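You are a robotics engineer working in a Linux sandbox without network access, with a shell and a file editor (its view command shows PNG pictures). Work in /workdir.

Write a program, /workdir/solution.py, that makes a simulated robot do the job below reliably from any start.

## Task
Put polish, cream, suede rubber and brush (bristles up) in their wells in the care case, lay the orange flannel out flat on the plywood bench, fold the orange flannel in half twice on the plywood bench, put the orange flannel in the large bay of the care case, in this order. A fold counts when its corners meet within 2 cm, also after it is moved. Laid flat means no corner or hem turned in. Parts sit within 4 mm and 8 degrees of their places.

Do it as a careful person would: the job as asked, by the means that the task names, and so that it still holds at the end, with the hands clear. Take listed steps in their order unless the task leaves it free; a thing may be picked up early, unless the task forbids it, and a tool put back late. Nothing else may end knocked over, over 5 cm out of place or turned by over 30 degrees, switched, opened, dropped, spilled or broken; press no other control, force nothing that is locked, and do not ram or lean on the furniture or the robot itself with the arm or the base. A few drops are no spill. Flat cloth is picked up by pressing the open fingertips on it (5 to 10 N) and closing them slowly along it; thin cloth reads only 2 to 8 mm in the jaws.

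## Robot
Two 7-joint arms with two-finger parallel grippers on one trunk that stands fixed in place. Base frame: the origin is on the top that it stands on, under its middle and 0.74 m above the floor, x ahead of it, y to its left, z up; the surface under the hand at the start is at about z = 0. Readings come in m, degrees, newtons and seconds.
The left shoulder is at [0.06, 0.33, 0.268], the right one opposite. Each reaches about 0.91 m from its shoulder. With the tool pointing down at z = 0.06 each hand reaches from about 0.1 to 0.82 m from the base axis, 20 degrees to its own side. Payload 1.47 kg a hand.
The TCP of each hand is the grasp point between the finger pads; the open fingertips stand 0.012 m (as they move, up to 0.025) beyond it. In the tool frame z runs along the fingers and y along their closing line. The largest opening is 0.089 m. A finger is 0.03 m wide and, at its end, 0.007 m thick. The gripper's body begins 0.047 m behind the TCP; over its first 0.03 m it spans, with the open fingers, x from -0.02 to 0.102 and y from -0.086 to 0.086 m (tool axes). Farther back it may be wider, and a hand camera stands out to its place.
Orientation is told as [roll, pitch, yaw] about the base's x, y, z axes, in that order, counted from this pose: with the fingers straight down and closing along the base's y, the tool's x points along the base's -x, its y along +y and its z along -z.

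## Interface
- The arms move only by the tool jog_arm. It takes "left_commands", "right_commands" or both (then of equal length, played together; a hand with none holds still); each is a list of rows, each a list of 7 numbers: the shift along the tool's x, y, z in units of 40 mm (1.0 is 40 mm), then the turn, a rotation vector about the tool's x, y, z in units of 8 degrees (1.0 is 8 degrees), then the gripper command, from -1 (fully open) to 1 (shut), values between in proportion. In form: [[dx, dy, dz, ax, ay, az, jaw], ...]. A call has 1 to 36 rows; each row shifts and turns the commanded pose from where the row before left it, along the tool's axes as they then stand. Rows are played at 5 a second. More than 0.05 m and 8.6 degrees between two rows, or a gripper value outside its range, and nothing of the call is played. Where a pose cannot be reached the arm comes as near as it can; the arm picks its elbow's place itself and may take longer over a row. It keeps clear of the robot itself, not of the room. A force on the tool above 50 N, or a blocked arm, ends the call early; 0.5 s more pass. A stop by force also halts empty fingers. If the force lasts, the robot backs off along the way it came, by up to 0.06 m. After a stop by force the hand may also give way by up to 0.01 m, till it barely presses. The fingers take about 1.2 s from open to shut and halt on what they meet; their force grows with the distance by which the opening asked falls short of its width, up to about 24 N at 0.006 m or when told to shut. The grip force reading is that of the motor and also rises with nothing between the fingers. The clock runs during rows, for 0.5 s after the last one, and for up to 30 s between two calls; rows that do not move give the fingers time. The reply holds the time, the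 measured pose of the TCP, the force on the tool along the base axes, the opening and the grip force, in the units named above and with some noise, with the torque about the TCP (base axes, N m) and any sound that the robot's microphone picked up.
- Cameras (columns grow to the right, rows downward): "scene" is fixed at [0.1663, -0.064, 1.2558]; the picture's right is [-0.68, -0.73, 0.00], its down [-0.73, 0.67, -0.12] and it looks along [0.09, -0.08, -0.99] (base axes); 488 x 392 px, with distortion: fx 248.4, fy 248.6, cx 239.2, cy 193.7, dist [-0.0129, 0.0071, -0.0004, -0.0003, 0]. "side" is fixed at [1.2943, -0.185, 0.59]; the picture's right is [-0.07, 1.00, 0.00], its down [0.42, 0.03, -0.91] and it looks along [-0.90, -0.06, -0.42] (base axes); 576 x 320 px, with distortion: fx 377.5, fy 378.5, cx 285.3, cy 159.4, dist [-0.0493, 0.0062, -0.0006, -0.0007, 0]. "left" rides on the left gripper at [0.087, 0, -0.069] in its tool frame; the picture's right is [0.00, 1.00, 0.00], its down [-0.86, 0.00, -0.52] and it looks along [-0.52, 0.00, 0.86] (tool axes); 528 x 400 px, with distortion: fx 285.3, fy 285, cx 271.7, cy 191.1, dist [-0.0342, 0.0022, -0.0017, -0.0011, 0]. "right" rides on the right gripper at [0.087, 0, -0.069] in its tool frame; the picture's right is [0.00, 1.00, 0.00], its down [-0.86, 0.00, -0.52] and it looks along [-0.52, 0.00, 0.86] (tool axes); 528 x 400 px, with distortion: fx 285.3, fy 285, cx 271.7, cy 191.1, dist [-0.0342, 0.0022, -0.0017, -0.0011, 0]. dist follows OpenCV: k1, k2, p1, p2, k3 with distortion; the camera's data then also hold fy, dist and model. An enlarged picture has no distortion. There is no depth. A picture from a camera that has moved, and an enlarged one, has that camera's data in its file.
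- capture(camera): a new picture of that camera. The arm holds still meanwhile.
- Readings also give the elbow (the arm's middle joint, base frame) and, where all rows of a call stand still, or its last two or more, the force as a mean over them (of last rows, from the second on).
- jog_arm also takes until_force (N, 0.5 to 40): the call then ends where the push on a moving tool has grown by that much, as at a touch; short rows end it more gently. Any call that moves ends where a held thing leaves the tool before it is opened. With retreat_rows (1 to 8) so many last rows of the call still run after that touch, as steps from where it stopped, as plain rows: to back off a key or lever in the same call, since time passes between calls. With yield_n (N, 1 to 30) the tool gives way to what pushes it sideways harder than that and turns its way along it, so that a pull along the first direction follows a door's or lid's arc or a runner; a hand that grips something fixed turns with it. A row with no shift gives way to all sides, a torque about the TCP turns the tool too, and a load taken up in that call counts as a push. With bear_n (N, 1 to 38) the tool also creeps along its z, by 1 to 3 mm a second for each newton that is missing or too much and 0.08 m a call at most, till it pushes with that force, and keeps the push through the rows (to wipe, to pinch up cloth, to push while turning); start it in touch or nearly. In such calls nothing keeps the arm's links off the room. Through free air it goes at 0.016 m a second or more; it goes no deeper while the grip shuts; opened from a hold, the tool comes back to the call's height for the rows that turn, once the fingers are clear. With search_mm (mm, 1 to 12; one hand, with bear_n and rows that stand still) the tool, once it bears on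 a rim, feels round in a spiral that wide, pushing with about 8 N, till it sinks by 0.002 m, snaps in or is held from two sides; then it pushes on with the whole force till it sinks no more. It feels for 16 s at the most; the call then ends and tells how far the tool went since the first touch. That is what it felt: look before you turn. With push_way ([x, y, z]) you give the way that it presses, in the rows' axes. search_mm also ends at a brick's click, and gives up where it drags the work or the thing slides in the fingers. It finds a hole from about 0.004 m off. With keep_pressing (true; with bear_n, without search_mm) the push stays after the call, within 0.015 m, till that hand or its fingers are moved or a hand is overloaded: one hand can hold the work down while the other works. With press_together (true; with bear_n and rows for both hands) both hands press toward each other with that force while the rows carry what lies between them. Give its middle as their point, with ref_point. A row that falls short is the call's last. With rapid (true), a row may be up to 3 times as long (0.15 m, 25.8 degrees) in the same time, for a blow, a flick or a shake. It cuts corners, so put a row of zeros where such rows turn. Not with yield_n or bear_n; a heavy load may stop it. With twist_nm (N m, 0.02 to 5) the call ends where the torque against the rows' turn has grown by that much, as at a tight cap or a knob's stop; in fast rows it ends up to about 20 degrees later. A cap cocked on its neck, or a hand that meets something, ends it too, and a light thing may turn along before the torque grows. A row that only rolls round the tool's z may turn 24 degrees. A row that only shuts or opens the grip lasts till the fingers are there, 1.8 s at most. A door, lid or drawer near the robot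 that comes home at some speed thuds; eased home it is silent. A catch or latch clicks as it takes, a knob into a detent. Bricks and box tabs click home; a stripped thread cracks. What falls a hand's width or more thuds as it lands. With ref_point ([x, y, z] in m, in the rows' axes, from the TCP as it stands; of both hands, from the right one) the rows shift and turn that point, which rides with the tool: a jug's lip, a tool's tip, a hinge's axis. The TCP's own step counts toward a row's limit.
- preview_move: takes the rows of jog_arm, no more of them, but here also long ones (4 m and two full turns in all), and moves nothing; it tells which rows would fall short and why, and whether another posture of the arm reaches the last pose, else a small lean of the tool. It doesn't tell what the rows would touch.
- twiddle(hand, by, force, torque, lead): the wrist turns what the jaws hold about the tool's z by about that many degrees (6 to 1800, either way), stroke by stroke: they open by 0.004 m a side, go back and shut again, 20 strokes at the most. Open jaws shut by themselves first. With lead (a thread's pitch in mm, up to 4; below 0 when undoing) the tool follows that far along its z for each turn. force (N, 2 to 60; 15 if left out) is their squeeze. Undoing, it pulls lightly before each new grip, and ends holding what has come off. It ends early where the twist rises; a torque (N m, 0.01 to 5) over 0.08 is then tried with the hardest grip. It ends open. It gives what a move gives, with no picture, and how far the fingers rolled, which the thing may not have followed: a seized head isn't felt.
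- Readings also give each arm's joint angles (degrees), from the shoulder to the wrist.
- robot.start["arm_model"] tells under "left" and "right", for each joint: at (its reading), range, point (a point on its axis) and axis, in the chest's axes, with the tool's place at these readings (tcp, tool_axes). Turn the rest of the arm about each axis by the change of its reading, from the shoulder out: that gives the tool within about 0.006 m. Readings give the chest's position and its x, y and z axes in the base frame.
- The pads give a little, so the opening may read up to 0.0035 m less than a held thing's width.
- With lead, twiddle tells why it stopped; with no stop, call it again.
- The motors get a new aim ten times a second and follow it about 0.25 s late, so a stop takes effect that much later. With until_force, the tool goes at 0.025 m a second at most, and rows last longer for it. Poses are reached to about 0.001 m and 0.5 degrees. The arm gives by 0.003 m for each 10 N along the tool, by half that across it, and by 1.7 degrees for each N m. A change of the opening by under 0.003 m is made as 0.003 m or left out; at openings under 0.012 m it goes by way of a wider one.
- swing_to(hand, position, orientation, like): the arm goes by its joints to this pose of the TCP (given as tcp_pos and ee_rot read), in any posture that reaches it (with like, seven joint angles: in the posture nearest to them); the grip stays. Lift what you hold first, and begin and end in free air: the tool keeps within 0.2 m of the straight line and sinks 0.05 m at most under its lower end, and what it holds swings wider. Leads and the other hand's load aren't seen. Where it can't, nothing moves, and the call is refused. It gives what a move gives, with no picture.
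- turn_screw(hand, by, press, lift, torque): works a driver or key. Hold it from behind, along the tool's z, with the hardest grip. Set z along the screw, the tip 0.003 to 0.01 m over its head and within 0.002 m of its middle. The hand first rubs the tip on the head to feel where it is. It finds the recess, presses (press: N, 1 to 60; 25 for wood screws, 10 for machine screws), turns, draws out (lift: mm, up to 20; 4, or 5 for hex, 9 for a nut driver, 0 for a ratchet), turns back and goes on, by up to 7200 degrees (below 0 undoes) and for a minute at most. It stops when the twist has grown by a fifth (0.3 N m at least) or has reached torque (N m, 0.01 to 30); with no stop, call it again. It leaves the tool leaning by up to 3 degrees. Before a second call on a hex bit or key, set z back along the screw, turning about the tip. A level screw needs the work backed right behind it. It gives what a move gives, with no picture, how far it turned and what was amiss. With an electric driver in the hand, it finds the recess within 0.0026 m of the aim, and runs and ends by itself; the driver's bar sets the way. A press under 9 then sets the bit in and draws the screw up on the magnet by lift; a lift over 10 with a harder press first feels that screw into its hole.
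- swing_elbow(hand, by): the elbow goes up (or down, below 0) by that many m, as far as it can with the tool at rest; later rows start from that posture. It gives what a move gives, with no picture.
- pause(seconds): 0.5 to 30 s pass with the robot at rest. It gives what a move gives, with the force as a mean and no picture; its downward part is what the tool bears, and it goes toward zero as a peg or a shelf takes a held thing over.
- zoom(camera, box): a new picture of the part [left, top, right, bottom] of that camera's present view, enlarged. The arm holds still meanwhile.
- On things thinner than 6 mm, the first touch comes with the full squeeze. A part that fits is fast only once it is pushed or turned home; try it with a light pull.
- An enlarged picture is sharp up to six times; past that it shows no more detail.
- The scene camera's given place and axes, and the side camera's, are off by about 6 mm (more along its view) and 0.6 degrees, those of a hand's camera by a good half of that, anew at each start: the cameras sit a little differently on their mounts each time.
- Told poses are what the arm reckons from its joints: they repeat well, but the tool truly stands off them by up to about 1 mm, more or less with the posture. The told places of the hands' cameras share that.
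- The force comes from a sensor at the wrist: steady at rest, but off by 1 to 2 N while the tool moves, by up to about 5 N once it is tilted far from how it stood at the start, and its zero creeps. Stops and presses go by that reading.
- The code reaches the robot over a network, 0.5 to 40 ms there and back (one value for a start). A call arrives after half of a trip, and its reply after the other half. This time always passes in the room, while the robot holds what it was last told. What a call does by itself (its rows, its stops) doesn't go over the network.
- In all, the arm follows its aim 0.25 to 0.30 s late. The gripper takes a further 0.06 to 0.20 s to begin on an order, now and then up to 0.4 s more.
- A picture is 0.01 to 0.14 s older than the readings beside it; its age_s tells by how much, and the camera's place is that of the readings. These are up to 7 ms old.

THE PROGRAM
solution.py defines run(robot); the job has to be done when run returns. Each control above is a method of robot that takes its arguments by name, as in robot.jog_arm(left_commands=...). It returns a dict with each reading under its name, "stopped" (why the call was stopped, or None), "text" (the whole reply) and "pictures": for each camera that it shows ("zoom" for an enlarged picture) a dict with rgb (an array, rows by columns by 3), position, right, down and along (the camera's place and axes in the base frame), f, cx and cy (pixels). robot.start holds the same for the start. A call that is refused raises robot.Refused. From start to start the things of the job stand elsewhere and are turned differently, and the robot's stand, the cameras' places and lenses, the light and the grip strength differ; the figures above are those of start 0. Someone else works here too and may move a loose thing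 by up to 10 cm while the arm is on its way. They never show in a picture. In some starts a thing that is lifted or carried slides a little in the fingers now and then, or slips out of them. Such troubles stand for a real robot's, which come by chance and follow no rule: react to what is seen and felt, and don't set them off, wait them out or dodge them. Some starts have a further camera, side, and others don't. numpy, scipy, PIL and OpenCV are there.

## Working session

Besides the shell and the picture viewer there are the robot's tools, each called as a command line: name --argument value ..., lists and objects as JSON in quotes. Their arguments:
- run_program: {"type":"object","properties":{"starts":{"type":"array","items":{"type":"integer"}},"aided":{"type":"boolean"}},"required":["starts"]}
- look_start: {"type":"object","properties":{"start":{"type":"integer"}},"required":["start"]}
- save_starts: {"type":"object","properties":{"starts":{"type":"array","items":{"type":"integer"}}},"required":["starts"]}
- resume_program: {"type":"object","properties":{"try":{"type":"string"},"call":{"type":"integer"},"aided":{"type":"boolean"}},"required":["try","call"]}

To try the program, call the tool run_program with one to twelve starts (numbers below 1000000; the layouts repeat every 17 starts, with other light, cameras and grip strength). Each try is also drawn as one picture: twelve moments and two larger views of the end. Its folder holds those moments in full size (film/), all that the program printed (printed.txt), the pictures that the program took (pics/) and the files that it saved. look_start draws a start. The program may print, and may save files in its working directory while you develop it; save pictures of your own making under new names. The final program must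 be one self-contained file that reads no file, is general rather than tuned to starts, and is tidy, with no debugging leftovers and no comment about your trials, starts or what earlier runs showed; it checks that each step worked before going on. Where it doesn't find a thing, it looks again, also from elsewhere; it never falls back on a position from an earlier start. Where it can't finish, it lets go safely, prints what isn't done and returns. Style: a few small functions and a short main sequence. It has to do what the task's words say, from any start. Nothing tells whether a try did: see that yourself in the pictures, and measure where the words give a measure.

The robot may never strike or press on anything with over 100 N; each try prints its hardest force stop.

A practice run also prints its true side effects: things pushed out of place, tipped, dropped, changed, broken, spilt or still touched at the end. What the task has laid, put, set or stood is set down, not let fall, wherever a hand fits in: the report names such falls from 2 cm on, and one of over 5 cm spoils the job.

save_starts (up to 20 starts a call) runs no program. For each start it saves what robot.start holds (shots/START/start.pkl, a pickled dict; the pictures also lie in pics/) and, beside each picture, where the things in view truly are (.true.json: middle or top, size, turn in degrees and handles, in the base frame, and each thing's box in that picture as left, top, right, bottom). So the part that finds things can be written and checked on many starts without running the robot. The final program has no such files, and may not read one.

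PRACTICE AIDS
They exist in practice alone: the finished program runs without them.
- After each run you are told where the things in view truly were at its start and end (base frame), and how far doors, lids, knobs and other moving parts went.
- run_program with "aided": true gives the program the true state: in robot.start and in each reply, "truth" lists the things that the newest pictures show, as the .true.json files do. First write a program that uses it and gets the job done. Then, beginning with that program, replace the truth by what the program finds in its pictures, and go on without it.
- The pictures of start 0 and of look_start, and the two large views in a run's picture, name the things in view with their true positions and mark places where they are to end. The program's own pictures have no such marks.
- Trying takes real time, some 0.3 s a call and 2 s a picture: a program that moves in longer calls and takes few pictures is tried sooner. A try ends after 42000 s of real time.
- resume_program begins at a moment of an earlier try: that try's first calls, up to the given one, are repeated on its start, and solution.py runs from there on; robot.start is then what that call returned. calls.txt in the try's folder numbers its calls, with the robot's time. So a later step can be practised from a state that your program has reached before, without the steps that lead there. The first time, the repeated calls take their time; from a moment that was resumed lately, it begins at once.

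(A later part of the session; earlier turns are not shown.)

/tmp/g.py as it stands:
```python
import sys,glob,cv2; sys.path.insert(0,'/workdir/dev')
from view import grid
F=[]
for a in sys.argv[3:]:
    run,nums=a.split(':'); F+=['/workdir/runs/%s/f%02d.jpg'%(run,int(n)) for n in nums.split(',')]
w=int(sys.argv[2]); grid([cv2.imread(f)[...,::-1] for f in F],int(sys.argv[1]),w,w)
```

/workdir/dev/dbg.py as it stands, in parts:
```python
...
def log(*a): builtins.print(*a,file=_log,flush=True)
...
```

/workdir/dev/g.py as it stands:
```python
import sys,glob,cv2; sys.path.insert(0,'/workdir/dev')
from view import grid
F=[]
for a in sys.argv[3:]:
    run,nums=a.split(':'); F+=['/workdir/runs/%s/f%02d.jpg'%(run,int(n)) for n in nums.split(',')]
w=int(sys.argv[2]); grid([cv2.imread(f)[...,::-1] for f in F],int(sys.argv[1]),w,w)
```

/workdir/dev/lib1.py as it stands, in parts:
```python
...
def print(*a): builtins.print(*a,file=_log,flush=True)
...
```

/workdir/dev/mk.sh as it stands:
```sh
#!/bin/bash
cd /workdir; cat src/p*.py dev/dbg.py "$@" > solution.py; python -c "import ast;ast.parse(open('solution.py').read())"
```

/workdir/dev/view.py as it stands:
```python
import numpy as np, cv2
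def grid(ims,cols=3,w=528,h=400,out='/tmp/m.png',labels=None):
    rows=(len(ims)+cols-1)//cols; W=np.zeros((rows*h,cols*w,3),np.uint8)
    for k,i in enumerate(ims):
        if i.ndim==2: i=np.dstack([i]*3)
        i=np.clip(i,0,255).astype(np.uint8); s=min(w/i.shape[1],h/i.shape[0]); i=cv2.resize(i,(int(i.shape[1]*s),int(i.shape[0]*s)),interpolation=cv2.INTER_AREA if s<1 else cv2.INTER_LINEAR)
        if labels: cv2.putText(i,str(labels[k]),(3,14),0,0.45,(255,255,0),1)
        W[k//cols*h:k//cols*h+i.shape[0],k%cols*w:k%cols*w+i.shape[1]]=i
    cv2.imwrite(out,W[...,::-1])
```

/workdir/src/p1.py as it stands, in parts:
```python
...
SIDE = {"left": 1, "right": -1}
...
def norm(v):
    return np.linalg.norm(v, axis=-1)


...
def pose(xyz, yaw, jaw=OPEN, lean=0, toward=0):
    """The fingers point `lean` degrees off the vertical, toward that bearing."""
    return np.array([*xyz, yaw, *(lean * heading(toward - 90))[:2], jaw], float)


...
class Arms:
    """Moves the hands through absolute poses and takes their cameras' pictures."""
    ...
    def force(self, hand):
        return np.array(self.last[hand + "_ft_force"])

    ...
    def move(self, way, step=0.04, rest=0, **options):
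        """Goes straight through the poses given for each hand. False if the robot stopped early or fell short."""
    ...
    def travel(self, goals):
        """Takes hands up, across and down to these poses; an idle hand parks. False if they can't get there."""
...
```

```bash
cd /workdir; grep -n "^#\|^fold\|^put\|MISHAP\|faces\|pinch\|EDGE" runs/062_start37/log.txt | cut -c1-170 | tail -60; tail -120 runs/062_start37/calls.txt | head -50 | cut -c1-200
```

```text
30:#0 f t234 [209, 173] dent 62 r30 s28 [] open 0.28 g [105, 113] z [1, 2, 2, 2]
31:   pinch F12-d2 l=4.5 r=1.2 [2.3, 2.1]
33:#1 f t300 [270, 268] dent 62 r16 s71 [] open 0.69 g [131, 188] z [14, 1, 1, 7]
34:   pinch b1-c0< l=1.3 r=1.1 [2.3, 2.8]
36:#2 f t370 [302, 268] dent 10 r4 s90 [] open 0.87 g [225, 236] z [1, 10, 6, 6]
37:   pinch a0-d0 l=1.6 r=1.0 [2.8, 2.8]
38:   EDGE
39:#3 f t424 [297, 239] dent 6 r5 s81 [] open 0.82 g [247, 249] z [-58, 1, 1, -56]
40:#4 f t452 [301, 297] dent 8 r5 s101 [0] open 1.00 g [291, 292] z [1, 2, 1, 2]
41:fold_once
42:   pinch  l=1.5 r=1.2 [2.8, 2.8]
43:#5 f t505 [302, 153] dent 6 r3 s51 [1] open 0.52 top-low [[1, -4, 3], [-2, -3, 2]]
44:fold_again
45:#6 f t526 [301, 154] dent 8 r3 s51 [1] open 0.51 top-low [[1, -3, 3], [-2, -2, 3]]
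46:#7 f t547 [301, 154] dent 8 r3 s51 [1] open 0.50 top-low [[1, -3, 3], [-2, -2, 3]]
47:#8 f t569 [300, 154] dent 8 r3 s51 [1] open 0.51 top-low [[1, -4, 3], [-2, -1, 3]]
48:#9 f t590 [301, 154] dent 8 r3 s51 [1] open 0.51 top-low [[1, -4, 3], [-2, -1, 3]]
49:#10 f t611 [301, 154] dent 8 r3 s51 [1] open 0.51 top-low [[1, -4, 3], [-2, -1, 3]]
50:  MISHAP t611 fold_again:1425>slide_to_edge:1402 [0.0888, 0.0405]
51:#11 f t614 [301, 154] dent 8 r3 s51 [1] open 0.51 top-low [[1, -4, 3], [-2, -1, 3]]
52:fold_again
53:#12 f t634 [301, 154] dent 8 r3 s51 [1] open 0.51 top-low [[1, -4, 3], [-2, -1, 3]]
54:#13 f t654 [300, 155] dent 8 r3 s51 [1] open 0.51 top-low [[1, -4, 3], [-2, -1, 3]]
55:#14 f t674 [301, 154] dent 8 r3 s51 [1] open 0.51 top-low [[1, -4, 3], [-2, -1, 3]]
56:#15 f t695 [300, 154] dent 8 r3 s51 [1] open 0.51 top-low [[1, -4, 3], [-2, -1, 3]]
57:#16 f t716 [301, 154] dent 8 r3 s51 [1] open 0.51 top-low [[1, -4, 3], [-2, -1, 3]]
58:  MISHAP t716 fold_again:1425>slide_to_edge:1402 [0.0888, 0.0405]
59:#17 f t720 [300, 154] dent 8 r3 s51 [1] open 0.51 top-low [[1, -4, 3], [-2, -1, 3]]
60:fold_again
61:#18 f t744 [297, 153] dent 8 r9 s51 [1] open 0.52 top-low [[-1, -1, 8], [-3, 1, 3]]
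62:#19 f t759 [297, 153] dent 8 r9 s51 [1] open 0.52 top-low [[-1, -1, 8], [-3, 1, 3]]
63:#20 f t775 [297, 153] dent 8 r9 s51 [1] open 0.52 top-low [[-1, -1, 8], [-3, 1, 3]]
64:#21 f t791 [297, 153] dent 8 r9 s51 [1] open 0.52 top-low [[-1, -1, 8], [-3, 1, 3]]
65:   faces 0.0028 [ 0.2 -0.2  1.2]
66:#22 f t821 [154, 152] dent 6 r7 s26 [2] open 0.27 G 6 [[-1, 1, 6], [-1, -1, 4], [0, 1, 3], [2, -2, 1]]
67:put_in_bay
68:#23 f t844 [152, 151] dent 5 r10 s26 [2] open 0.27 G 8 [[-1, 4, 7], [3, -1, 6], [-2, -2, 3], [0, -1, 1]]
69:#24 f t863 [152, 152] dent 5 r11 s26 [2] open 0.27 G 12 [[-3, 7, 7], [3, -2, 6], [-1, -3, 2], [1, -2, 1]]
70:#25 f t881 [152, 151] dent 5 r12 s26 [2] open 0.27 G 13 [[-2, 8, 7], [3, -2, 6], [-1, -4, 2], [1, -2, 1]]
71:#26 f t898 [152, 152] dent 5 r11 s26 [2] open 0.27 G 13 [[-2, 8, 7], [3, -2, 6], [-1, -4, 2], [1, -2, 1]]
72:#27 f t915 [152, 152] dent 5 r11 s26 [2] open 0.27 G 13 [[-2, 8, 7], [3, -2, 6], [-1, -4, 2], [1, -2, 1]]
73:  MISHAP t915 put_in_bay:1438>slide_to_edge:1402 [0.0888, 0.0405]
74:#28 f t938 [152, 151] dent 5 r11 s26 [2] open 0.27 G 13 [[-2, 8, 7], [3, -2, 6], [-1, -4, 2], [1, -2, 1]]
75:put_in_bay
76:#29 f t959 [153, 152] dent 8 r9 s26 [2] open 0.27 G 15 [[-4, -4, 5], [1, 3, 0], [3, -1, -6], [1, 1, -8]]
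77:#30 f t976 [153, 152] dent 8 r10 s26 [2] open 0.27 G 15 [[-4, -4, 5], [1, 3, 0], [3, -1, -6], [1, 1, -8]]
78:#31 f t992 [152, 152] dent 8 r10 s26 [2] open 0.27 G 16 [[-4, -4, 5], [1, 4, 0], [3, -1, -6], [1, 1, -9]]
79:#32 f t1009 [152, 152] dent 8 r10 s26 [2] open 0.27 G 16 [[-4, -4, 5], [1, 4, 0], [2, -1, -6], [0, 1, -9]]
80:#33 f t1025 [152, 152] dent 8 r10 s26 [2] open 0.27 G 16 [[-4, -4, 5], [1, 4, 0], [2, -1, -6], [0, 1, -9]]
81:  MISHAP t1025 put_in_bay:1438>slide_to_edge:1402 [0.0888, 0.0888]
82:#34 f t1047 [153, 152] dent 8 r9 s26 [2] open 0.27 G 16 [[-4, -4, 5], [1, 4, 0], [2, -1, -6], [0, 1, -9]]
83:put_in_bay
84:#35 f t1071 [154, 152] dent 6 r12 s26 [2] open 0.27 G 10 [[6, 0, 7], [-2, -3, 6], [-2, 2, 3], [-1, 1, 1]]
85:#36 f t1090 [153, 150] dent 6 r11 s26 [2] open 0.27 G 10 [[6, 1, 7], [-2, -4, 6], [-2, 2, 3], [-2, 1, 1]]
86:   faces 0.0048 [-1.1 -0.2  6.6]
87:#37 f t1150 [155, 147] dent 8 r5 s25 [2] open 0.27 G 15 [[0, 4, 23], [0, -7, 22], [-2, -4, 18], [2, 7, 18]]
660 964.2 s jog_arm
661 964.2 s preview_move
662 967.4 s jog_arm
663 968.8 s jog_arm
664 970.8 s jog_arm
665 972.0 s jog_arm
666 973.0 s jog_arm
667 974.9 s swing_to
668 974.9 s preview_move
669 976.3 s jog_arm
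670 976.3 s zoom
671 979.2 s swing_to
672 979.2 s preview_move
673 980.6 s jog_arm
674 980.6 s preview_move
675 983.8 s jog_arm
676 985.2 s jog_arm
677 987.2 s jog_arm
678 988.4 s jog_arm
679 989.4 s jog_arm
680 991.3 s swing_to
681 991.3 s preview_move
682 992.5 s jog_arm
683 992.5 s zoom
684 995.4 s swing_to
685 995.4 s preview_move
686 996.8 s jog_arm
687 996.8 s preview_move
688 999.9 s jog_arm
689 1001.3 s jog_arm
690 1003.3 s jog_arm
691 1004.5 s jog_arm
692 1005.6 s jog_arm
693 1007.5 s swing_to
694 1007.5 s preview_move
695 1008.8 s jog_arm
696 1008.9 s zoom
697 1011.7 s swing_to
698 1011.8 s preview_move
699 1012.5 s jog_arm
700 1012.6 s preview_move
701 1015.7 s jog_arm
702 1017.1 s jog_arm
703 1019.1 s jog_arm
704 1020.3 s jog_arm
705 1021.4 s jog_arm
706 1023.2 s swing_to
707 1023.3 s preview_move
708 1024.6 s jog_arm
709 1024.7 s zoom
```

```bash
cd /workdir; awk '$2>=498 && $2<=550' runs/062_start37/calls.txt; awk '$2>=715 && $2<=746' runs/062_start37/calls.txt; cat dev/rs.py; python - <<'E'
import pickle,numpy as np
np.set_printoptions(precision=3,suppress=True)
for i in range(5,37):
    p,t,m=pickle.load(open('/workdir/runs/062_start37/top_%02df.pkl'%i,'rb'))
    C=np.array(t['own_corners']); print(i,np.array(t['centre']),C.mean(0))
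E
```

```text
316 498.0 s jog_arm
317 499.0 s jog_arm
318 501.9 s swing_to
319 503.9 s swing_to
320 503.9 s preview_move
321 505.2 s jog_arm
322 505.2 s zoom
323 508.7 s swing_to
324 508.7 s preview_move
325 510.1 s jog_arm
326 510.1 s preview_move
327 513.3 s jog_arm
328 514.7 s jog_arm
329 518.3 s jog_arm
330 519.5 s jog_arm
331 520.5 s jog_arm
332 522.8 s swing_to
333 522.8 s preview_move
334 524.2 s jog_arm
335 524.2 s zoom
336 526.3 s swing_to
337 526.4 s zoom
338 529.8 s swing_to
339 529.8 s preview_move
340 532.0 s jog_arm
341 532.0 s preview_move
342 535.1 s jog_arm
343 536.5 s jog_arm
344 539.7 s jog_arm
345 540.9 s jog_arm
346 542.0 s jog_arm
347 544.2 s swing_to
348 544.2 s preview_move
349 545.6 s jog_arm
350 545.6 s zoom
351 547.0 s swing_to
352 547.0 s zoom
476 715.7 s swing_to
477 715.7 s zoom
478 718.3 s swing_to
479 718.3 s zoom
480 720.5 s swing_to
481 720.5 s zoom
482 725.2 s swing_to
483 725.3 s preview_move
484 726.1 s jog_arm
485 726.1 s preview_move
486 729.2 s jog_arm
487 730.6 s jog_arm
488 732.0 s jog_arm
489 733.4 s jog_arm
490 734.8 s jog_arm
491 737.6 s jog_arm
492 738.8 s jog_arm
493 740.0 s jog_arm
494 742.3 s swing_to
495 742.3 s preview_move
496 743.7 s jog_arm
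497 743.7 s zoom
# rs.py RUN_startN VIEW : writes /tmp/cal.py and prints the call to resume at
import sys,re
run,view=sys.argv[1],sys.argv[2]
L=open(f'/workdir/runs/{run}/log.txt').read()
s=re.search(r'^site \[(.*?)\] edge err out/along \[(.*?)\] front err (\S+) cast (.*) mount (.*)$',L,re.M)
case=[float(x) for x in s[1].split()]; e=[float(x)/1000 for x in s[2].split()]
open('/tmp/cal.py','w').write(f'''
def setup(robot):
    array=np.array; arms=Arms(robot); case=array({case}); arms.cast={s[4]}; arms.mount={s[5]}
    c=array([min((0.392,0.442),key=lambda x:abs(x-case[0])),min((-0.16,-0.21),key=lambda y:abs(y+0.1-case[1])),0])
    edge=c+[0.1005,0.5675,0]+{e[0]}*heading(45)+{e[1]}*heading(135); front=c[0]+0.155+{float(s[3])/1000}
    return arms,Site(case,edge,array([front-FRONT,max(edge[1]-0.212,case[1]+0.24),0]))
SN={{}}
def snap(arms,tag,at,half=0.22,cam='side'):
    whole=arms.robot.capture(camera=cam)['pictures'][cam] if cam not in SN else SN[cam]; SN[cam]=whole
    c=project(whole,np.array(at,float)); r=whole['f']*half/((np.array(at)-whole['position'])@whole['along']); H,W=whole['rgb'].shape[:2]
    box=[int(max(0,c[0]-r)),int(max(0,c[1]-r)),int(min(W,c[0]+r)),int(min(H,c[1]+r))]
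    keep(arms.robot.zoom(camera=cam,box=box)['pictures']['zoom']['rgb'],'%d %s'%(len(FILM),tag)); log('  snap',len(FILM)-1,tag,(corners()*1000).round().astype(int).tolist(),[arms.width(h) for h in SIDE])
''')
t=float(re.search(r'^#%s \w t(\d+)'%view,L,re.M)[1])
C=[l.split() for l in open(f'/workdir/runs/{run}/calls.txt')]
print([ (c[0],c[1]) for c in C if c[3]=='zoom' and abs(float(c[1])-t)<1])
5 [0.445 0.211 0.002] [0.377 0.21  0.002]
6 [0.431 0.23  0.002] [0.363 0.234 0.003]
7 [0.43  0.23  0.002] [0.363 0.234 0.003]
8 [0.417 0.244 0.002] [0.351 0.254 0.003]
9 [0.417 0.244 0.002] [0.351 0.254 0.003]
10 [0.417 0.244 0.002] [0.351 0.254 0.003]
11 [0.417 0.244 0.002] [0.351 0.254 0.003]
12 [0.417 0.244 0.002] [0.351 0.254 0.003]
13 [0.417 0.244 0.002] [0.351 0.254 0.003]
14 [0.417 0.244 0.002] [0.351 0.254 0.003]
15 [0.417 0.244 0.002] [0.351 0.254 0.003]
16 [0.417 0.244 0.002] [0.351 0.254 0.003]
17 [0.417 0.244 0.002] [0.351 0.254 0.003]
18 [0.393 0.324 0.002] [0.343 0.369 0.   ]
19 [0.393 0.324 0.002] [0.343 0.369 0.   ]
20 [0.393 0.324 0.002] [0.343 0.369 0.   ]
21 [0.393 0.324 0.002] [0.343 0.369 0.   ]
22 [0.338 0.266 0.004] [0.241 0.263 0.004]
23 [0.467 0.32  0.003] [0.487 0.224 0.004]
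24 [0.465 0.322 0.004] [0.482 0.226 0.004]
25 [0.461 0.327 0.004] [0.474 0.23  0.004]
26 [0.461 0.327 0.004] [0.474 0.23  0.004]
27 [0.461 0.327 0.004] [0.474 0.23  0.004]
28 [0.461 0.327 0.004] [0.474 0.23  0.004]
29 [0.446 0.361 0.003] [ 0.526  0.415 -0.002]
30 [0.446 0.361 0.003] [ 0.526  0.415 -0.002]
31 [0.446 0.361 0.003] [ 0.526  0.415 -0.002]
32 [0.446 0.361 0.003] [ 0.527  0.415 -0.002]
33 [0.446 0.361 0.003] [ 0.527  0.415 -0.002]
34 [0.446 0.361 0.003] [ 0.527  0.415 -0.002]
35 [0.427 0.359 0.003] [0.329 0.362 0.004]
36 [0.445 0.373 0.003] [0.347 0.371 0.004]
```

```bash
cd /workdir; sed -n 44,52p runs/062_start37/log.txt | cut -c1-300; grep -c STOP runs/062_start37/log.txt; tail -5 runs/062_start37/printed.txt
```

```text
fold_again
#6 f t526 [301, 154] dent 8 r3 s51 [1] open 0.51 top-low [[1, -3, 3], [-2, -2, 3]]
#7 f t547 [301, 154] dent 8 r3 s51 [1] open 0.50 top-low [[1, -3, 3], [-2, -2, 3]]
#8 f t569 [300, 154] dent 8 r3 s51 [1] open 0.51 top-low [[1, -4, 3], [-2, -1, 3]]
#9 f t590 [301, 154] dent 8 r3 s51 [1] open 0.51 top-low [[1, -4, 3], [-2, -1, 3]]
#10 f t611 [301, 154] dent 8 r3 s51 [1] open 0.51 top-low [[1, -4, 3], [-2, -1, 3]]
  MISHAP t611 fold_again:1425>slide_to_edge:1402 [0.0888, 0.0405]
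#11 f t614 [301, 154] dent 8 r3 s51 [1] open 0.51 top-low [[1, -4, 3], [-2, -1, 3]]
fold_again
0
Not finished: practice limit
```

```bash
cd /workdir; cat > dev/z1.py <<'E'
def run(robot):
    arms=Arms(robot)
    for k in range(9):
        out=[]
        arms.last=arms.robot.pause(seconds=30 if k else 0.5)
        if k: arms.last=arms.robot.pause(seconds=30)
        log('t%.0f'%arms.last['clock'],arms.force('left'),arms.force('right'))
    for h in SIDE:
        for f in (2,4):
            z=arms.at[h][2]; arms.move({h:arms.at[h]},rest=3,bear_n=f); log(h,f,'dz %.1f'%(1000*(arms.at[h][2]-z)),arms.force(h))
    for yaw in (90,180,270):
        arms.travel({'left':pose([0.42,0.3,0.15],yaw,0.07)}); a=arms.force('left'); arms.last=arms.robot.pause(seconds=1); log(yaw,a,arms.force('left'))
E
dev/mk.sh dev/z1.py
```

```text
(no output)
```

run_program --starts '[37,43,41]' --aided true

```text
start 37: the program ran to its end; ended at 511 s after 30 calls; force stops 0; side effects: none; picture: runs/063_start37/film.png
truly, at the start (base frame, m): red polish tin middle [0.222, -0.315, 0.025], turned 90.0 degrees; blue cream jar middle [0.247, 0.051, 0.021], turned 90.0 degrees; shoe brush middle [0.222, -0.195, 0.028], turned 90.0 degrees; grey suede rubber middle [0.209, -0.022, 0.024], turned -93.0 degrees; orange flannel middle [0.318, 0.18, 0.018], its own corners [[0.406, 0.188, 0.001], [0.308, 0.244, 0.002], [0.21, 0.181, 0.002], [0.386, 0.085, 0.002]], 28% lying open; plywood bench top [0.152, -0.21, 0.0], turned 90.0 degrees; large bay of the care case top [0.392, -0.232, 0.017], turned 90.0 degrees; wooden care case middle [0.392, -0.16, 0.027], turned 90.0 degrees; care kit board middle [0.337, -0.16, 0.006], turned 90.0 degrees
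truly, at the end (base frame, m): red polish tin middle [0.222, -0.315, 0.025], turned 90.0 degrees; blue cream jar middle [0.247, 0.051, 0.021], turned 90.0 degrees; shoe brush middle [0.222, -0.195, 0.028], turned 90.0 degrees; grey suede rubber middle [0.209, -0.022, 0.024], turned -93.0 degrees; orange flannel middle [0.318, 0.18, 0.018], its own corners [[0.406, 0.188, 0.001], [0.308, 0.244, 0.002], [0.21, 0.181, 0.002], [0.386, 0.085, 0.002]], 28% lying open; plywood bench top [0.152, -0.21, 0.0], turned 90.0 degrees; large bay of the care case top [0.392, -0.232, 0.017], turned 90.0 degrees

start 43: the program ran to its end; ended at 512 s after 30 calls; force stops 0; side effects: none; picture: runs/063_start43/film.png
truly, at the start (base frame, m): red polish tin middle [0.222, -0.315, 0.025], turned 90.0 degrees; blue cream jar middle [0.204, 0.063, 0.021], turned -48.0 degrees; shoe brush middle [0.222, -0.195, 0.028], turned 90.0 degrees; grey suede rubber middle [0.292, 0.062, 0.012], turned -39.0 degrees; orange flannel middle [0.336, 0.217, 0.018], its own corners [[0.413, 0.255, 0.001], [0.307, 0.289, 0.002], [0.235, 0.183, 0.003], [0.436, 0.149, 0.004]], 30% lying open; plywood bench top [0.152, -0.21, 0.0], turned 90.0 degrees; large bay of the care case top [0.392, -0.232, 0.017], turned 90.0 degrees; wooden care case middle [0.392, -0.16, 0.027], turned 90.0 degrees; care kit board middle [0.337, -0.16, 0.006], turned 90.0 degrees
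truly, at the end (base frame, m): red polish tin middle [0.222, -0.315, 0.025], turned 90.0 degrees; blue cream jar middle [0.204, 0.063, 0.021], turned -48.0 degrees; shoe brush middle [0.222, -0.195, 0.028], turned 90.0 degrees; grey suede rubber middle [0.292, 0.062, 0.012], turned -39.0 degrees; orange flannel middle [0.336, 0.217, 0.018], its own corners [[0.413, 0.255, 0.001], [0.307, 0.289, 0.002], [0.235, 0.183, 0.003], [0.436, 0.149, 0.004]], 30% lying open; plywood bench top [0.152, -0.21, 0.0], turned 90.0 degrees; large bay of the care case top [0.392, -0.232, 0.017], turned 90.0 degrees

start 41: the program ran to its end; ended at 512 s after 30 calls; force stops 0; side effects: none; picture: runs/063_start41/film.png
truly, at the start (base frame, m): red polish tin middle [0.272, -0.365, 0.025], turned 90.0 degrees; blue cream jar middle [0.171, -0.126, 0.02], turned -86.0 degrees; shoe brush middle [0.272, -0.245, 0.028], turned 90.0 degrees; grey suede rubber middle [0.237, 0.026, 0.012], turned 2.0 degrees; orange flannel middle [0.413, 0.148, 0.016], its own corners [[0.505, 0.155, 0.012], [0.412, 0.21, 0.001], [0.284, 0.132, 0.005], [0.447, 0.062, 0.001]], 31% lying open; plywood bench top [0.202, -0.26, 0.0], turned 90.0 degrees; large bay of the care case top [0.442, -0.282, 0.017], turned 90.0 degrees; care kit board middle [0.387, -0.21, 0.006], turned 90.0 degrees; wooden care case middle [0.442, -0.21, 0.027], turned 90.0 degrees
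truly, at the end (base frame, m): red polish tin middle [0.272, -0.365, 0.025], turned 90.0 degrees; blue cream jar middle [0.171, -0.126, 0.02], turned -86.0 degrees; shoe brush middle [0.272, -0.245, 0.028], turned 90.0 degrees; grey suede rubber middle [0.237, 0.026, 0.012], turned 2.0 degrees; orange flannel middle [0.413, 0.148, 0.016], its own corners [[0.505, 0.155, 0.012], [0.412, 0.21, 0.001], [0.284, 0.132, 0.005], [0.447, 0.062, 0.001]], 31% lying open; plywood bench top [0.202, -0.26, 0.0], turned 90.0 degrees; large bay of the care case top [0.442, -0.282, 0.017], turned 90.0 degrees
```

```bash
cd /workdir; for s in 37 43 41; do echo == $s; cat runs/063_start$s/log.txt; done
```

```text
== 37
t1 [0.1 0.  0. ] [0. 0. 0.]
t62 [0.3 0.  0.1] [0.1 0.1 0. ]
t123 [ 0.1 -0.1  0.3] [0.3 0.2 0. ]
t184 [0.3 0.  0.1] [0.3 0.2 0. ]
t245 [0.4 0.1 0.2] [ 0.1  0.3 -0.1]
t306 [0.5 0.1 0.2] [ 0.2  0.3 -0.2]
t367 [ 0.5 -0.2  0.3] [ 0.1  0.4 -0.2]
t428 [0.8 0.  0.4] [-0.2  0.4 -0.1]
t489 [0.8 0.  0.4] [-0.1  0.4 -0.1]
left 2 dz -2.6 [0.7 0.1 0.5]
left 4 dz -4.3 [0.8 0.3 0.9]
right 2 dz -3.2 [ 0.   0.3 -0.1]
right 4 dz -7.5 [ 0.   0.4 -0.1]
90 [1.4 0.1 0.6] [1.3 0.1 0.7]
180 [0.8 0.2 1. ] [0.8 0.1 0.9]
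270 [1.1 0.  0.9] [ 1.2 -0.1  0.9]
== 43
t1 [ 0.1  0.  -0.2] [ 0.1  0.  -0.1]
t62 [-0.2  0.  -0.1] [0. 0. 0.]
t123 [-0.2  0.1  0.1] [-0.1  0.   0.1]
t184 [-0.2  0.5 -0.1] [-0.2 -0.2  0. ]
t245 [-0.1  0.2  0.3] [-0.1 -0.3 -0.1]
t306 [0.1 0.3 0.1] [ 0.1 -0.3  0. ]
t367 [0.  0.4 0.3] [-0.2 -0.1  0.2]
t428 [0.  0.4 0.3] [-0.1 -0.4  0.1]
t489 [0.3 0.4 0.4] [ 0.1 -0.2  0. ]
left 2 dz -3.3 [0.4 0.8 0.5]
left 4 dz -5.9 [0.6 1.2 0.4]
right 2 dz -3.6 [ 0.3 -0.3 -0.1]
right 4 dz -6.0 [ 0.1 -0.2  0. ]
90 [0.  0.6 0.3] [0.  0.5 0.4]
180 [-0.1  0.9  0.3] [0.2 0.9 0.4]
270 [0.1 0.7 0.4] [0.2 0.7 0.5]
== 41
t1 [ 0.1  0.1 -0.2] [0.  0.  0.2]
t62 [0.  0.2 0. ] [-0.1  0.1  0.1]
t123 [-0.1  0.3  0.1] [ 0.  -0.1  0.3]
t184 [0.  0.2 0.1] [-0.1 -0.2  0.3]
t245 [-0.3  0.4 -0.2] [-0.1 -0.1  0.3]
t306 [-0.6  0.3 -0.2] [-0.3  0.   0.4]
t368 [-0.3  0.4  0.1] [-0.3 -0.1  0.3]
t429 [-0.4  0.2 -0.2] [-0.3 -0.1  0.1]
t490 [-0.3  0.6 -0.1] [-0.4  0.   0.2]
left 2 dz -3.7 [-0.7  0.4  0.1]
left 4 dz -7.3 [-0.3  0.   0. ]
right 2 dz -2.7 [-0.3  0.2  0.3]
right 4 dz -6.4 [-0.5  0.1  0.3]
90 [-0.6 -0.1 -0.1] [-0.6  0.1  0. ]
180 [-0.6  0.4 -0.2] [-0.7  0.5 -0.1]
270 [-0.7  0.4  0.1] [-0.2  0.   0.1]
```

```bash
cd /workdir; grep "^#\|pinch\|PINCH\|EDGE\|sp \|TRAIL\|MISHAP" runs/062_start41/log.txt | cut -c1-120; grep "^#\|pinch\|PINCH\|EDGE\|sp \|TRAIL\|MISHAP" runs/062_start34/log.txt | cut -c1-120 | head -24; python dev/g.py 6 260 062_start41:1,2,3,4,5,6,7,8,9,10,11,12 062_start34:1,2,3,4,5,6
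```

```text
#0 f t400 [239, 177] dent 91 r26 s31 [] open 0.31 g [109, 110] z [12, 1, 5, 1]
   pinch F6-F2 l=6.5 r=3.9 [5.7, 2.1]
   sp 141>171
#1 f t463 [267, 188] dent 70 r24 s46 [] open 0.47 g [105, 110] z [26, 1, 1, 19]
   pinch b1-c0 l=1.3 r=2.4 [2.3, 2.3]
   sp 211>247
#2 f t532 [300, 268] dent 15 r10 s90 [] open 0.88 g [222, 235] z [1, 8, 8, 19]
   NOPINCH a1-d2 l=1.6 r=2.7 []
   pinch a1-d2 l=1.2 r=2.5 [2.3, 2.3]
   sp 233>245
#3 f t611 [300, 267] dent 29 r16 s87 [] open 0.86 g [195, 236] z [9, 1, 1, 11]
   NOPINCH b1-c1 l=1.5 r=2.5 []
   pinch b1-c1 l=1.6 r=2.6 [2.3, 2.1]
   sp 242>272
  MISHAP t684 flatten:1357><genexpr>:1357>spread:1638>spread:1320>go:1104 [0.0023, 0.0]
#4 f t699 [296, 266] dent 24 r21 s87 [] open 0.88 g [208, 227] z [-12, 7, 4, 14]
   pinch d1-F0< l=1.3 r1=2.9 [2.3, 3.1]
   sp 174>174
#5 f t760 [270, 269] dent 16 r18 s80 [] open 0.79 g [217, 233] z [1, 1, 16, 13]
   pinch a0-F1> l=1.4 r=2.7 [2.9, 2.3]
   sp 178>190
#6 f t826 [279, 269] dent 22 r10 s81 [] open 0.82 g [205, 239] z [11, 23, 6, 10]
   pinch d0-F1> l=1.4 r=2.4 [2.9, 2.1]
   sp 181>187
#7 f t892 [267, 262] dent 12 r10 s76 [] open 0.77 g [228, 228] z [1, 1, 24, 11]
   pinch a1-F1< l=1.2 r=3.5 [2.1, 2.9]
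   sp 174>186
#8 f t963 [275, 259] dent 13 r11 s76 [] open 0.75 g [210, 225] z [16, 15, 3, 7]
   pinch d0-F1> l=1.4 r=2.5 [2.9, 2.3]
   sp 182>194
#9 f t1026 [270, 269] dent 7 r12 s81 [] open 0.81 g [232, 235] z [1, 2, 21, 14]
   pinch a0-F0> l=1.1 r=2.5 [2.9, 2.3]
   sp 179>191
#10 f t1088 [280, 269] dent 14 r18 s82 [] open 0.82 g [236, 239] z [5, 26, 3, 7]
   pinch d0-F1> l=1.4 r=2.6 [2.9, 2.3]
   sp 183>195
#11 f t1150 [268, 268] dent 6 r12 s81 [] open 0.81 g [230, 233] z [1, 1, 22, 12]
#0 f t473 [208, 175] dent 64 r28 s27 [] open 0.27 g [98, 110] z [1, 1, 11, 5]
   pinch F15-d0 l=5.8 r1=1.5 [2.7, 2.4]
   sp 125>137
#1 f t537 [284, 247] dent 70 r21 s65 [] open 0.65 g [71, 188] z [2, 10, 1, 2]
   pinch F1-c0> l=2.0 r=0.8 [2.7, 2.4]
   sp 158>182
#2 f t600 [267, 264] dent 12 r18 s78 [] open 0.79 g [211, 232] z [1, 20, 18, 5]
   pinch F1-d0< l=0.9 r=1.0 [2.4, 2.7]
   sp 179>185
#3 f t659 [268, 265] dent 15 r26 s80 [] open 0.80 g [190, 220] z [44, 23, 1, 13]
   pinch F5-c0< l=0.8 r=0.9 [2.0, 2.4]
   sp 170>176
#4 f t719 [269, 268] dent 25 r22 s76 [] open 0.76 g [209, 237] z [1, 24, 3, 3]
   pinch F1-d0< l=0.8 r=1.0 [2.4, 2.7]
   sp 181>187
#5 f t777 [299, 268] dent 5 r17 s91 [] open 0.92 g [237, 246] z [33, 1, 1, 15]
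   pinch b1-c1 l=1.2 r=0.8 [2.7, 2.7]
   EDGE
#6 f t831 [297, 240] dent 6 r10 s81 [] open 0.85 g [247, 249] z [1, -58, -58, 1]
#7 f t860 [300, 297] dent 4 r6 s101 [0] open 1.00 g [294, 296] z [1, 1, 1, 1]
   pinch  l=1.3 r=0.8 [2.7, 2.7]
#8 f t913 [300, 152] dent 6 r5 s51 [1] open 0.52 top-low [[-2, 1, 2], [-1, 4, 1]]
#9 f t934 [298, 152] dent 6 r9 s50 [1] open 0.52 top-low [[0, 3, 1], [1, 4, 1]]
#10 f t963 [151, 149] dent 4 r13 s26 [2] open 0.26 G 8 [[-1, 1, 4], [3, -1, 6], [-3, -1, 1], [1, 1, 2]][ WARN:0@0.028] global loadsave.cpp:275 findDecoder imread_('/workdir/runs/062_start41/f12.jpg'): can't open/read file: check file path/integrity
Traceback (most recent call last):
  File "/workdir/dev/g.py", line 6, in <module>
    w=int(sys.argv[2]); grid([cv2.imread(f)[...,::-1] for f in F],int(sys.argv[1]),w,w)
                              ~~~~~~~~~~~~~^^^^^^^^^^
TypeError: 'NoneType' object is not subscriptable
```

View /tmp/m.png

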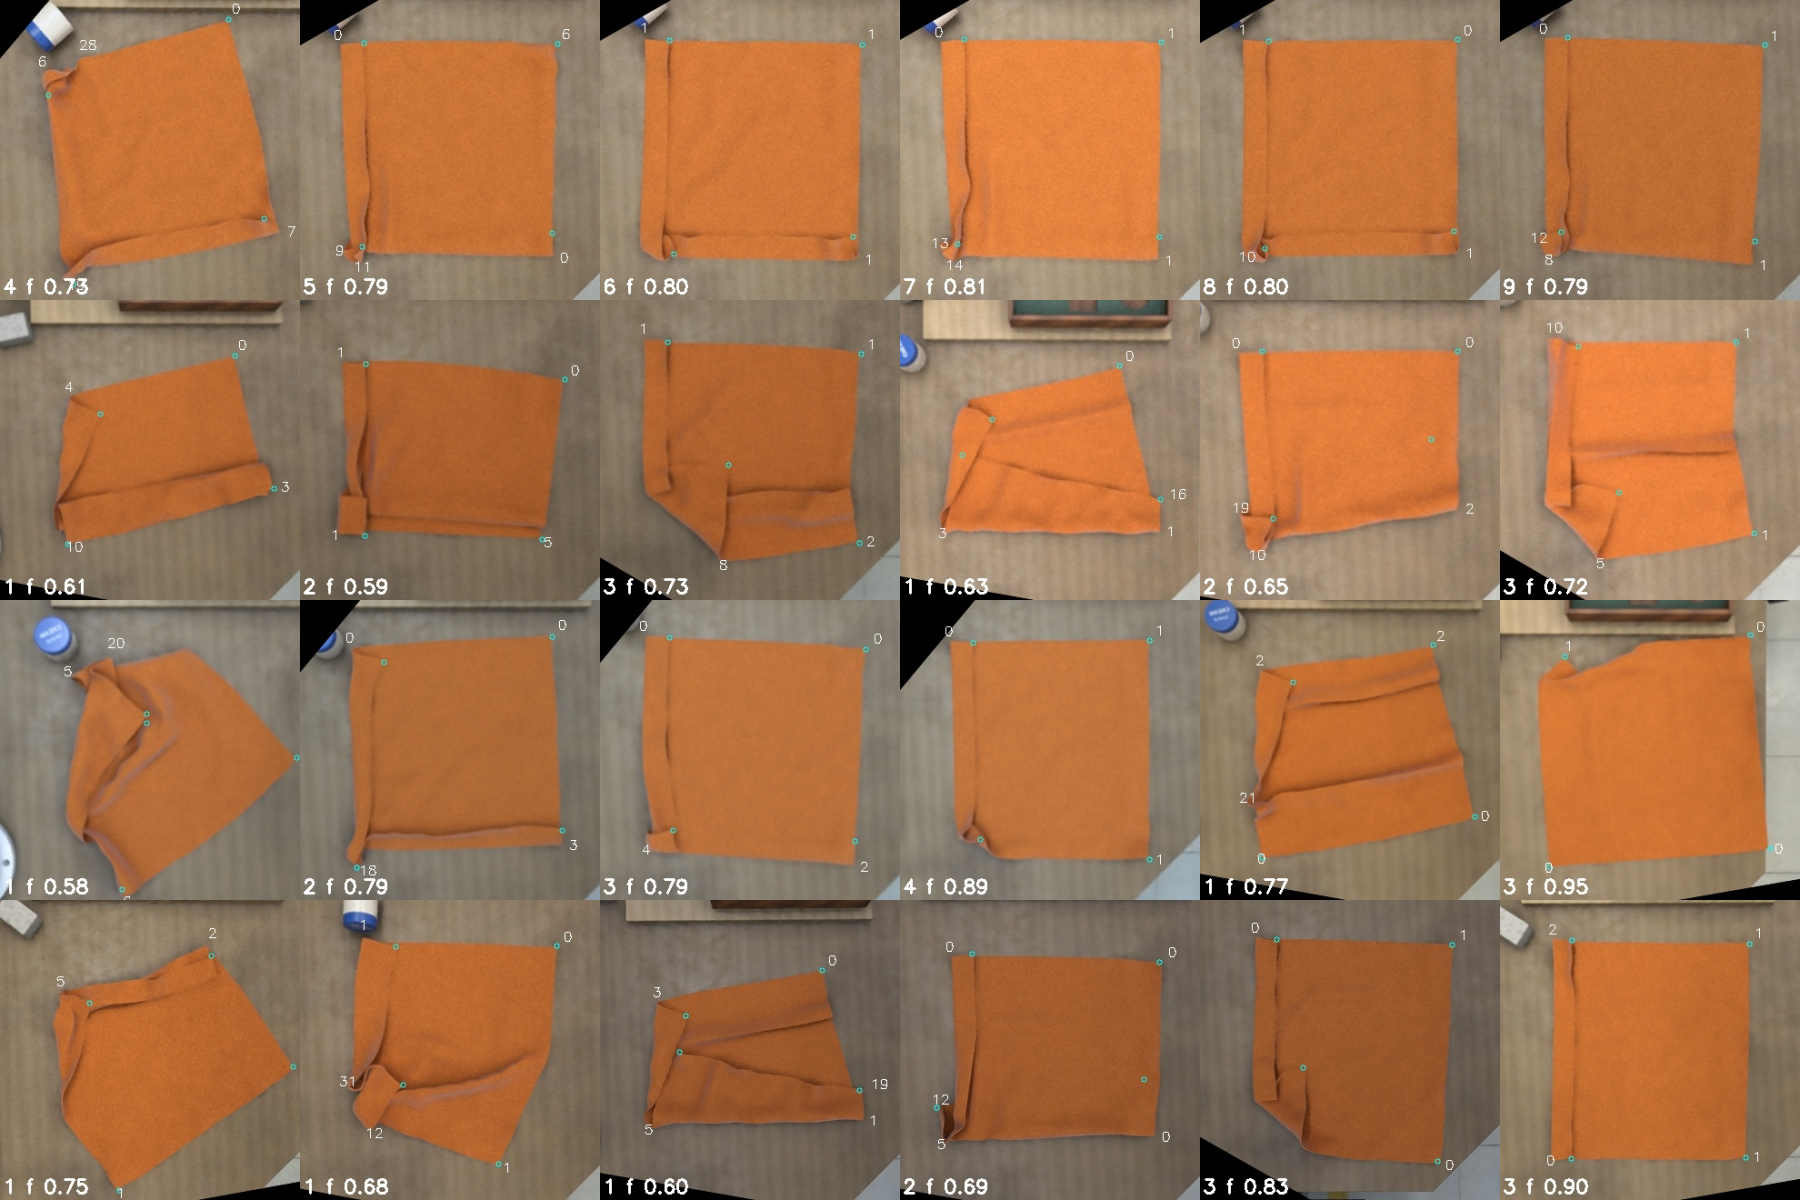

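```bash
cd /workdir; python dev/g.py 6 260 062_start41:1,2,3,4,5,6,7,8,9,10,11 062_start34:1,2,3,4,5 062_start50:8,9
```

```text
(no output)
```

View /tmp/m.png

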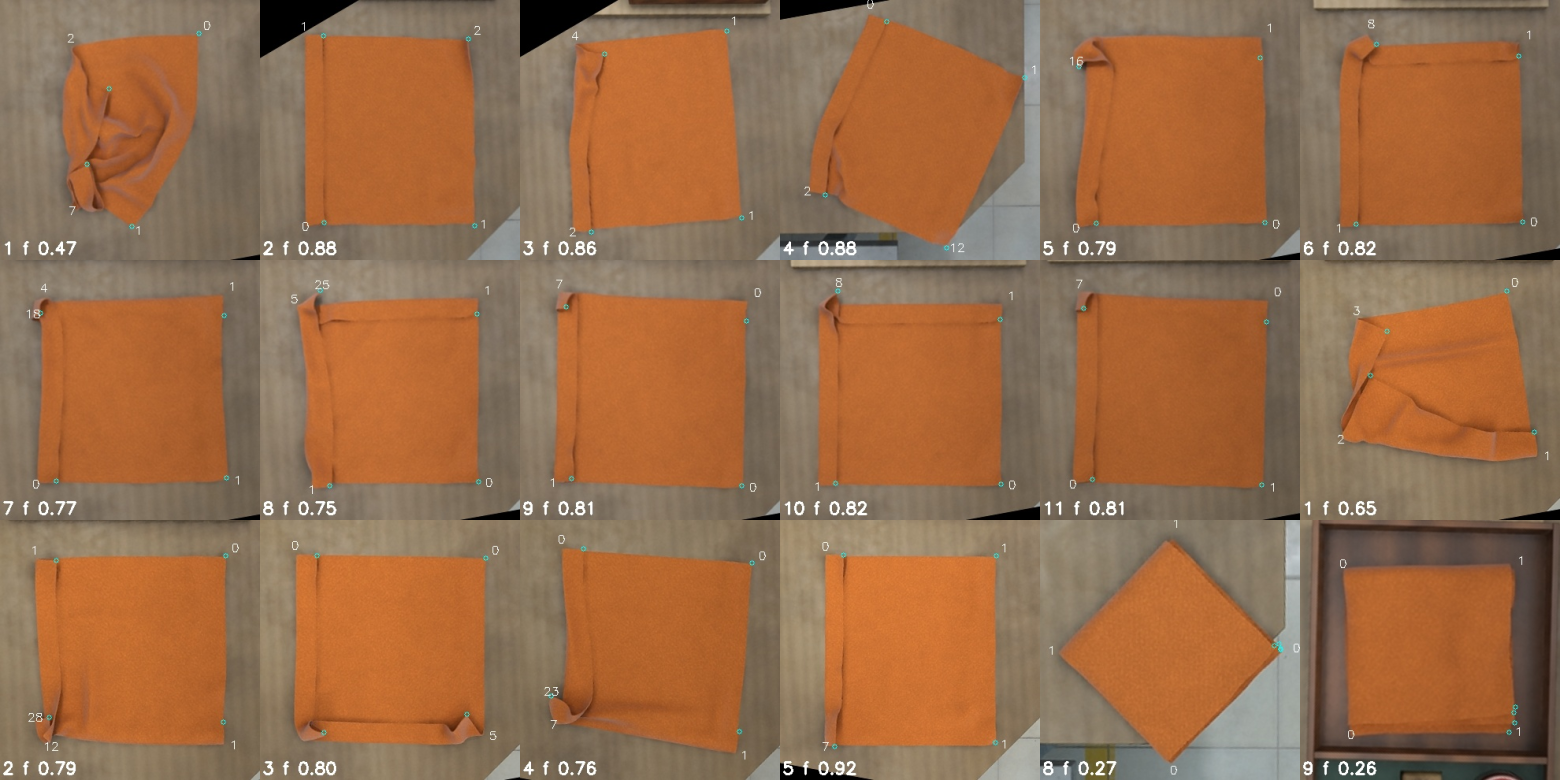

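```bash
cd /workdir; for f in runs/0[3-6]*/log.txt; do grep "^#.* G " $f | awk -v f=$f '{print f, $0}' ; done | python -c "
import sys,re,collections
B=[];O=[]
for l in sys.stdin:
    m=re.search(r'runs/(\S+)/log.txt #(\d+) \w t\d+ \[(\d+), (\d+)\] dent (\d+).* G (\d+) (\[\[.*)',l)
    if not m: continue
    C=eval(m[7]); z=min(c[2] for c in C)
    (B if z>14 else O).append((int(m[6]),int(m[3]),int(m[4]),int(m[5]),m[1]))
print(len(B),len(O))
print('bay',[b[:4] for b in sorted(B)])
print('bench',[b[:4] for b in sorted(O) if b[0]>14])
import numpy as np
a=np.array([b[:4] for b in O if b[0]<=14]); print(np.percentile(a,[0,5,50,95,100],axis=0))
"; tail -9 runs/062_start50/log.txt | cut -c1-200
```

```text
26 90
bay [(5, 149, 147, 5), (7, 148, 145, 4), (7, 148, 145, 4), (8, 149, 146, 4), (11, 148, 145, 5), (11, 149, 146, 4), (11, 150, 143, 6), (11, 150, 147, 6), (11, 153, 146, 7), (12, 147, 145, 5), (12, 148, 145, 5), (12, 149, 145, 7), (13, 147, 146, 5), (13, 150, 150, 5), (14, 152, 146, 7), (15, 148, 148, 6), (15, 149, 149, 5), (15, 155, 147, 8), (16, 153, 146, 9), (17, 149, 149, 6), (17, 150, 146, 6), (18, 151, 147, 6), (21, 148, 147, 10), (24, 150, 147, 7), (24, 151, 149, 7), (29, 149, 148, 8)]
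bench [(15, 151, 149, 7), (15, 153, 148, 6), (15, 153, 151, 7), (15, 153, 152, 8), (15, 153, 152, 8), (15, 155, 152, 7), (16, 152, 152, 8), (16, 152, 152, 8), (16, 152, 152, 8), (16, 153, 152, 8), (16, 154, 152, 9), (17, 153, 152, 9), (17, 153, 153, 6), (18, 153, 151, 6), (18, 153, 151, 7), (18, 153, 152, 5), (18, 153, 152, 6), (18, 154, 152, 6), (18, 155, 152, 9), (18, 155, 154, 7), (19, 154, 153, 6), (19, 155, 151, 8), (22, 153, 152, 10), (22, 154, 153, 8), (23, 155, 148, 9), (23, 155, 150, 8), (23, 157, 154, 13), (24, 151, 151, 8), (24, 153, 153, 8), (24, 154, 149, 9), (24, 154, 150, 8), (25, 153, 150, 7), (26, 153, 151, 9), (46, 182, 126, 53), (69, 157, 151, 39), (69, 157, 151, 41)]
[[  5.   150.   147.     4.  ]
 [  6.   150.65 148.     5.  ]
 [ 10.   152.   151.     6.  ]
 [ 14.   154.   152.     9.35]
 [ 14.   155.   153.    10.  ]]
   faces 0.0028 [-0.2 -0.5  1.7]
#6 f t802 [151, 147] dent 6 r12 s25 [2] open 0.27 G 11 [[-3, 0, 1], [5, -2, 9], [-3, 0, 4], [1, 3, 3]]
put_in_bay
#7 f t825 [150, 149] dent 5 r12 s25 [2] open 0.27 G 11 [[3, -1, 1], [-4, 3, 9], [3, 0, 4], [-1, -2, 3]]
#8 f t844 [150, 147] dent 5 r12 s25 [2] open 0.27 G 12 [[3, -1, 0], [-5, 3, 9], [3, 1, 5], [-1, -2, 4]]
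   faces 0.0046 [-1.2 -0.8  5. ]
  POSTURE right [ 0.41 -0.02  0.19] [ 50.   1.   0. 124. -24.  58. 103.] [26.7, 0.8, 23.2, 123.7, -24.3, 57.8, 103.3]
#9 f t902 [150, 147] dent 7 r4 s24 [2] open 0.26 G 24 [[7, 11, 18], [-4, -4, 25], [3, 2, 22], [-6, -9, 20]]
END t906 open 0.26 G 24 [[7, 11, 18], [-4, -4, 25], [3, 2, 22], [-6, -9, 20]]
```

```bash
cd /workdir; cat > dev/bay.py <<'E'
import sys,glob,pickle,numpy as np,itertools
for d in sorted(sum([glob.glob('/workdir/runs/%s_start*'%r) for r in sys.argv[1:]],[])):
    T=[pickle.load(open(f,'rb'))[1] for f in sorted(glob.glob(d+'/top_*f.pkl'))]
    T=[t for t in T if t and np.ptp(np.array(t['own_corners']),axis=0).max()<0.06]
    if len(T)<3 or min(c[2] for c in T[-1]['own_corners'])<0.014: continue
    order=np.argsort(np.array(T[-1]['own_corners'])[:,2]+np.array(T[-2]['own_corners'])[:,2]+np.array(T[0]['own_corners'])[:,2])
    out=[]
    for t,a in ((T[0],225),(T[-2],45),(T[-1],90)):
        C=np.array(t['own_corners'])[order]*1000; G=max(np.linalg.norm(p-q) for p,q in itertools.combinations(C,2)); C-=C[0]; a=np.radians(a)
        out.append('G%2d o%-13s s%-12s'%(G,(C[1:,:2]@[np.cos(a),np.sin(a)]).round().astype(int).tolist(),(C[1:,:2]@[-np.sin(a),np.cos(a)]).round().astype(int).tolist()))
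    print(d[14:].replace('_start',' ').ljust(7),' | '.join(out).replace(', ',' '))
E
python dev/bay.py 05[0-9] 062
```

```text
050 4   G18 o[-15 -12 1] s[-6 -5 -4] | G18 o[-15 -11 1] s[-5 -4 -4] | G17 o[-13 -11 0] s[-1 -2 -3]
052 0   G 7 o[-3 4 3]    s[-1 -1 1]  | G 5 o[-3 3 1]    s[-1 -1 0]  | G 7 o[-2 0 -3]   s[-3 -4 -3]
052 1   G 6 o[-4 2 -1]   s[-2 -2 1]  | G 6 o[-3 3 0]    s[-1 -1 1]  | G11 o[-2 -3 -9]  s[-3 -3 -3]
052 4   G22 o[6 1 6]     s[14 -3 3]  | G17 o[8 1 6]     s[11 -3 1]  | G16 o[3 1 -1]    s[2 -2 -4] 
052 7   G14 o[-7 -14 -4] s[3 1 1]    | G14 o[-8 -14 -4] s[4 3 1]    | G16 o[-4 -16 -7] s[8 3 0]   
055 10  G18 o[10 -7 4]   s[3 -4 3]   | G18 o[10 -7 4]   s[3 -3 4]   | G13 o[7 -6 -3]   s[-2 -6 -2]
055 12  G 7 o[-3 4 2]    s[-3 -3 -1] | G13 o[-1 5 4]    s[-4 -4 -2] | G11 o[-3 0 -4]   s[-2 -5 -4]
055 15  G26 o[6 -7 -8]   s[3 -6 4]   | G23 o[5 -8 -7]   s[2 -5 6]   | G29 o[-5 -14 -21] s[-1 -7 1] 
055 6   G10 o[5 -5 4]    s[4 -1 2]   | G12 o[6 -5 5]    s[4 -1 2]   | G10 o[1 -3 -2]   s[-1 -2 -3]
059 13  G13 o[13 0 11]   s[-1 -1 1]  | G13 o[13 0 12]   s[-1 -1 1]  | G10 o[10 0 8]    s[-3 -3 -1]
059 4   G17 o[-7 11 9]   s[-1 -1 1]  | G17 o[-7 11 9]   s[-1 -2 1]  | G17 o[-10 7 5]   s[-2 -3 -2]
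059 8   G13 o[6 11 12]   s[-4 -4 -4] | G13 o[6 11 12]   s[-4 -5 -4] | G12 o[4 6 6]     s[-6 -7 -7]
062 34  G 7 o[-4 -1 -6]  s[-2 -1 0]  | G10 o[-1 1 -3]   s[-1 0 1]   | G13 o[-2 -4 -12] s[0 1 0]   
062 35  G12 o[-2 -6 -6]  s[-4 -4 -4] | G15 o[1 -1 -2]   s[-1 -1 -1] | G12 o[2 -5 -8]   s[-1 -4 -3]
062 36  G 5 o[-1 0 -1]   s[-2 -3 -1] | G10 o[1 2 1]     s[-2 -2 -1] | G11 o[-1 -7 -9]  s[-2 -6 -5]
062 37  G 6 o[1 2 3]     s[-3 -1 -3] | G 9 o[-1 -1 8]   s[1 -5 -1]  | G14 o[-11 -12 -4] s[-5 -8 0] 
062 38  G11 o[-5 -1 -10] s[-1 1 3]   | G14 o[-4 0 -8]   s[-1 1 4]   | G14 o[-3 -1 -14] s[-1 1 0]  
062 43  G 8 o[-4 0 -3]   s[-2 0 3]   | G 9 o[-4 1 -1]   s[-2 1 5]   | G12 o[-3 -4 -9]  s[-1 -1 3] 
062 45  G 6 o[-1 0 -1]   s[-1 0 0]   | G 9 o[-1 1 1]    s[-1 1 1]   | G 7 o[-1 -2 -4]  s[-2 -2 -3]
062 46  G 8 o[1 7 7]     s[-4 -1 -1] | G 8 o[1 7 7]     s[-4 -1 0]  | G 5 o[0 1 -1]    s[-4 -2 -2]
062 48  G 8 o[2 6 4]     s[-2 0 2]   | G10 o[2 5 4]     s[-2 1 1]   | G 6 o[2 2 -2]    s[-3 -2 -2]
062 49  G 8 o[-1 5 1]    s[-3 2 2]   | G10 o[-2 4 1]    s[-4 1 2]   | G10 o[-7 -1 -8]  s[-5 -1 -1]
062 50  G11 o[-4 0 -8]   s[-3 0 2]   | G12 o[-4 0 -8]   s[-1 1 4]   | G23 o[-23 -9 -19] s[-5 -4 -3]
```

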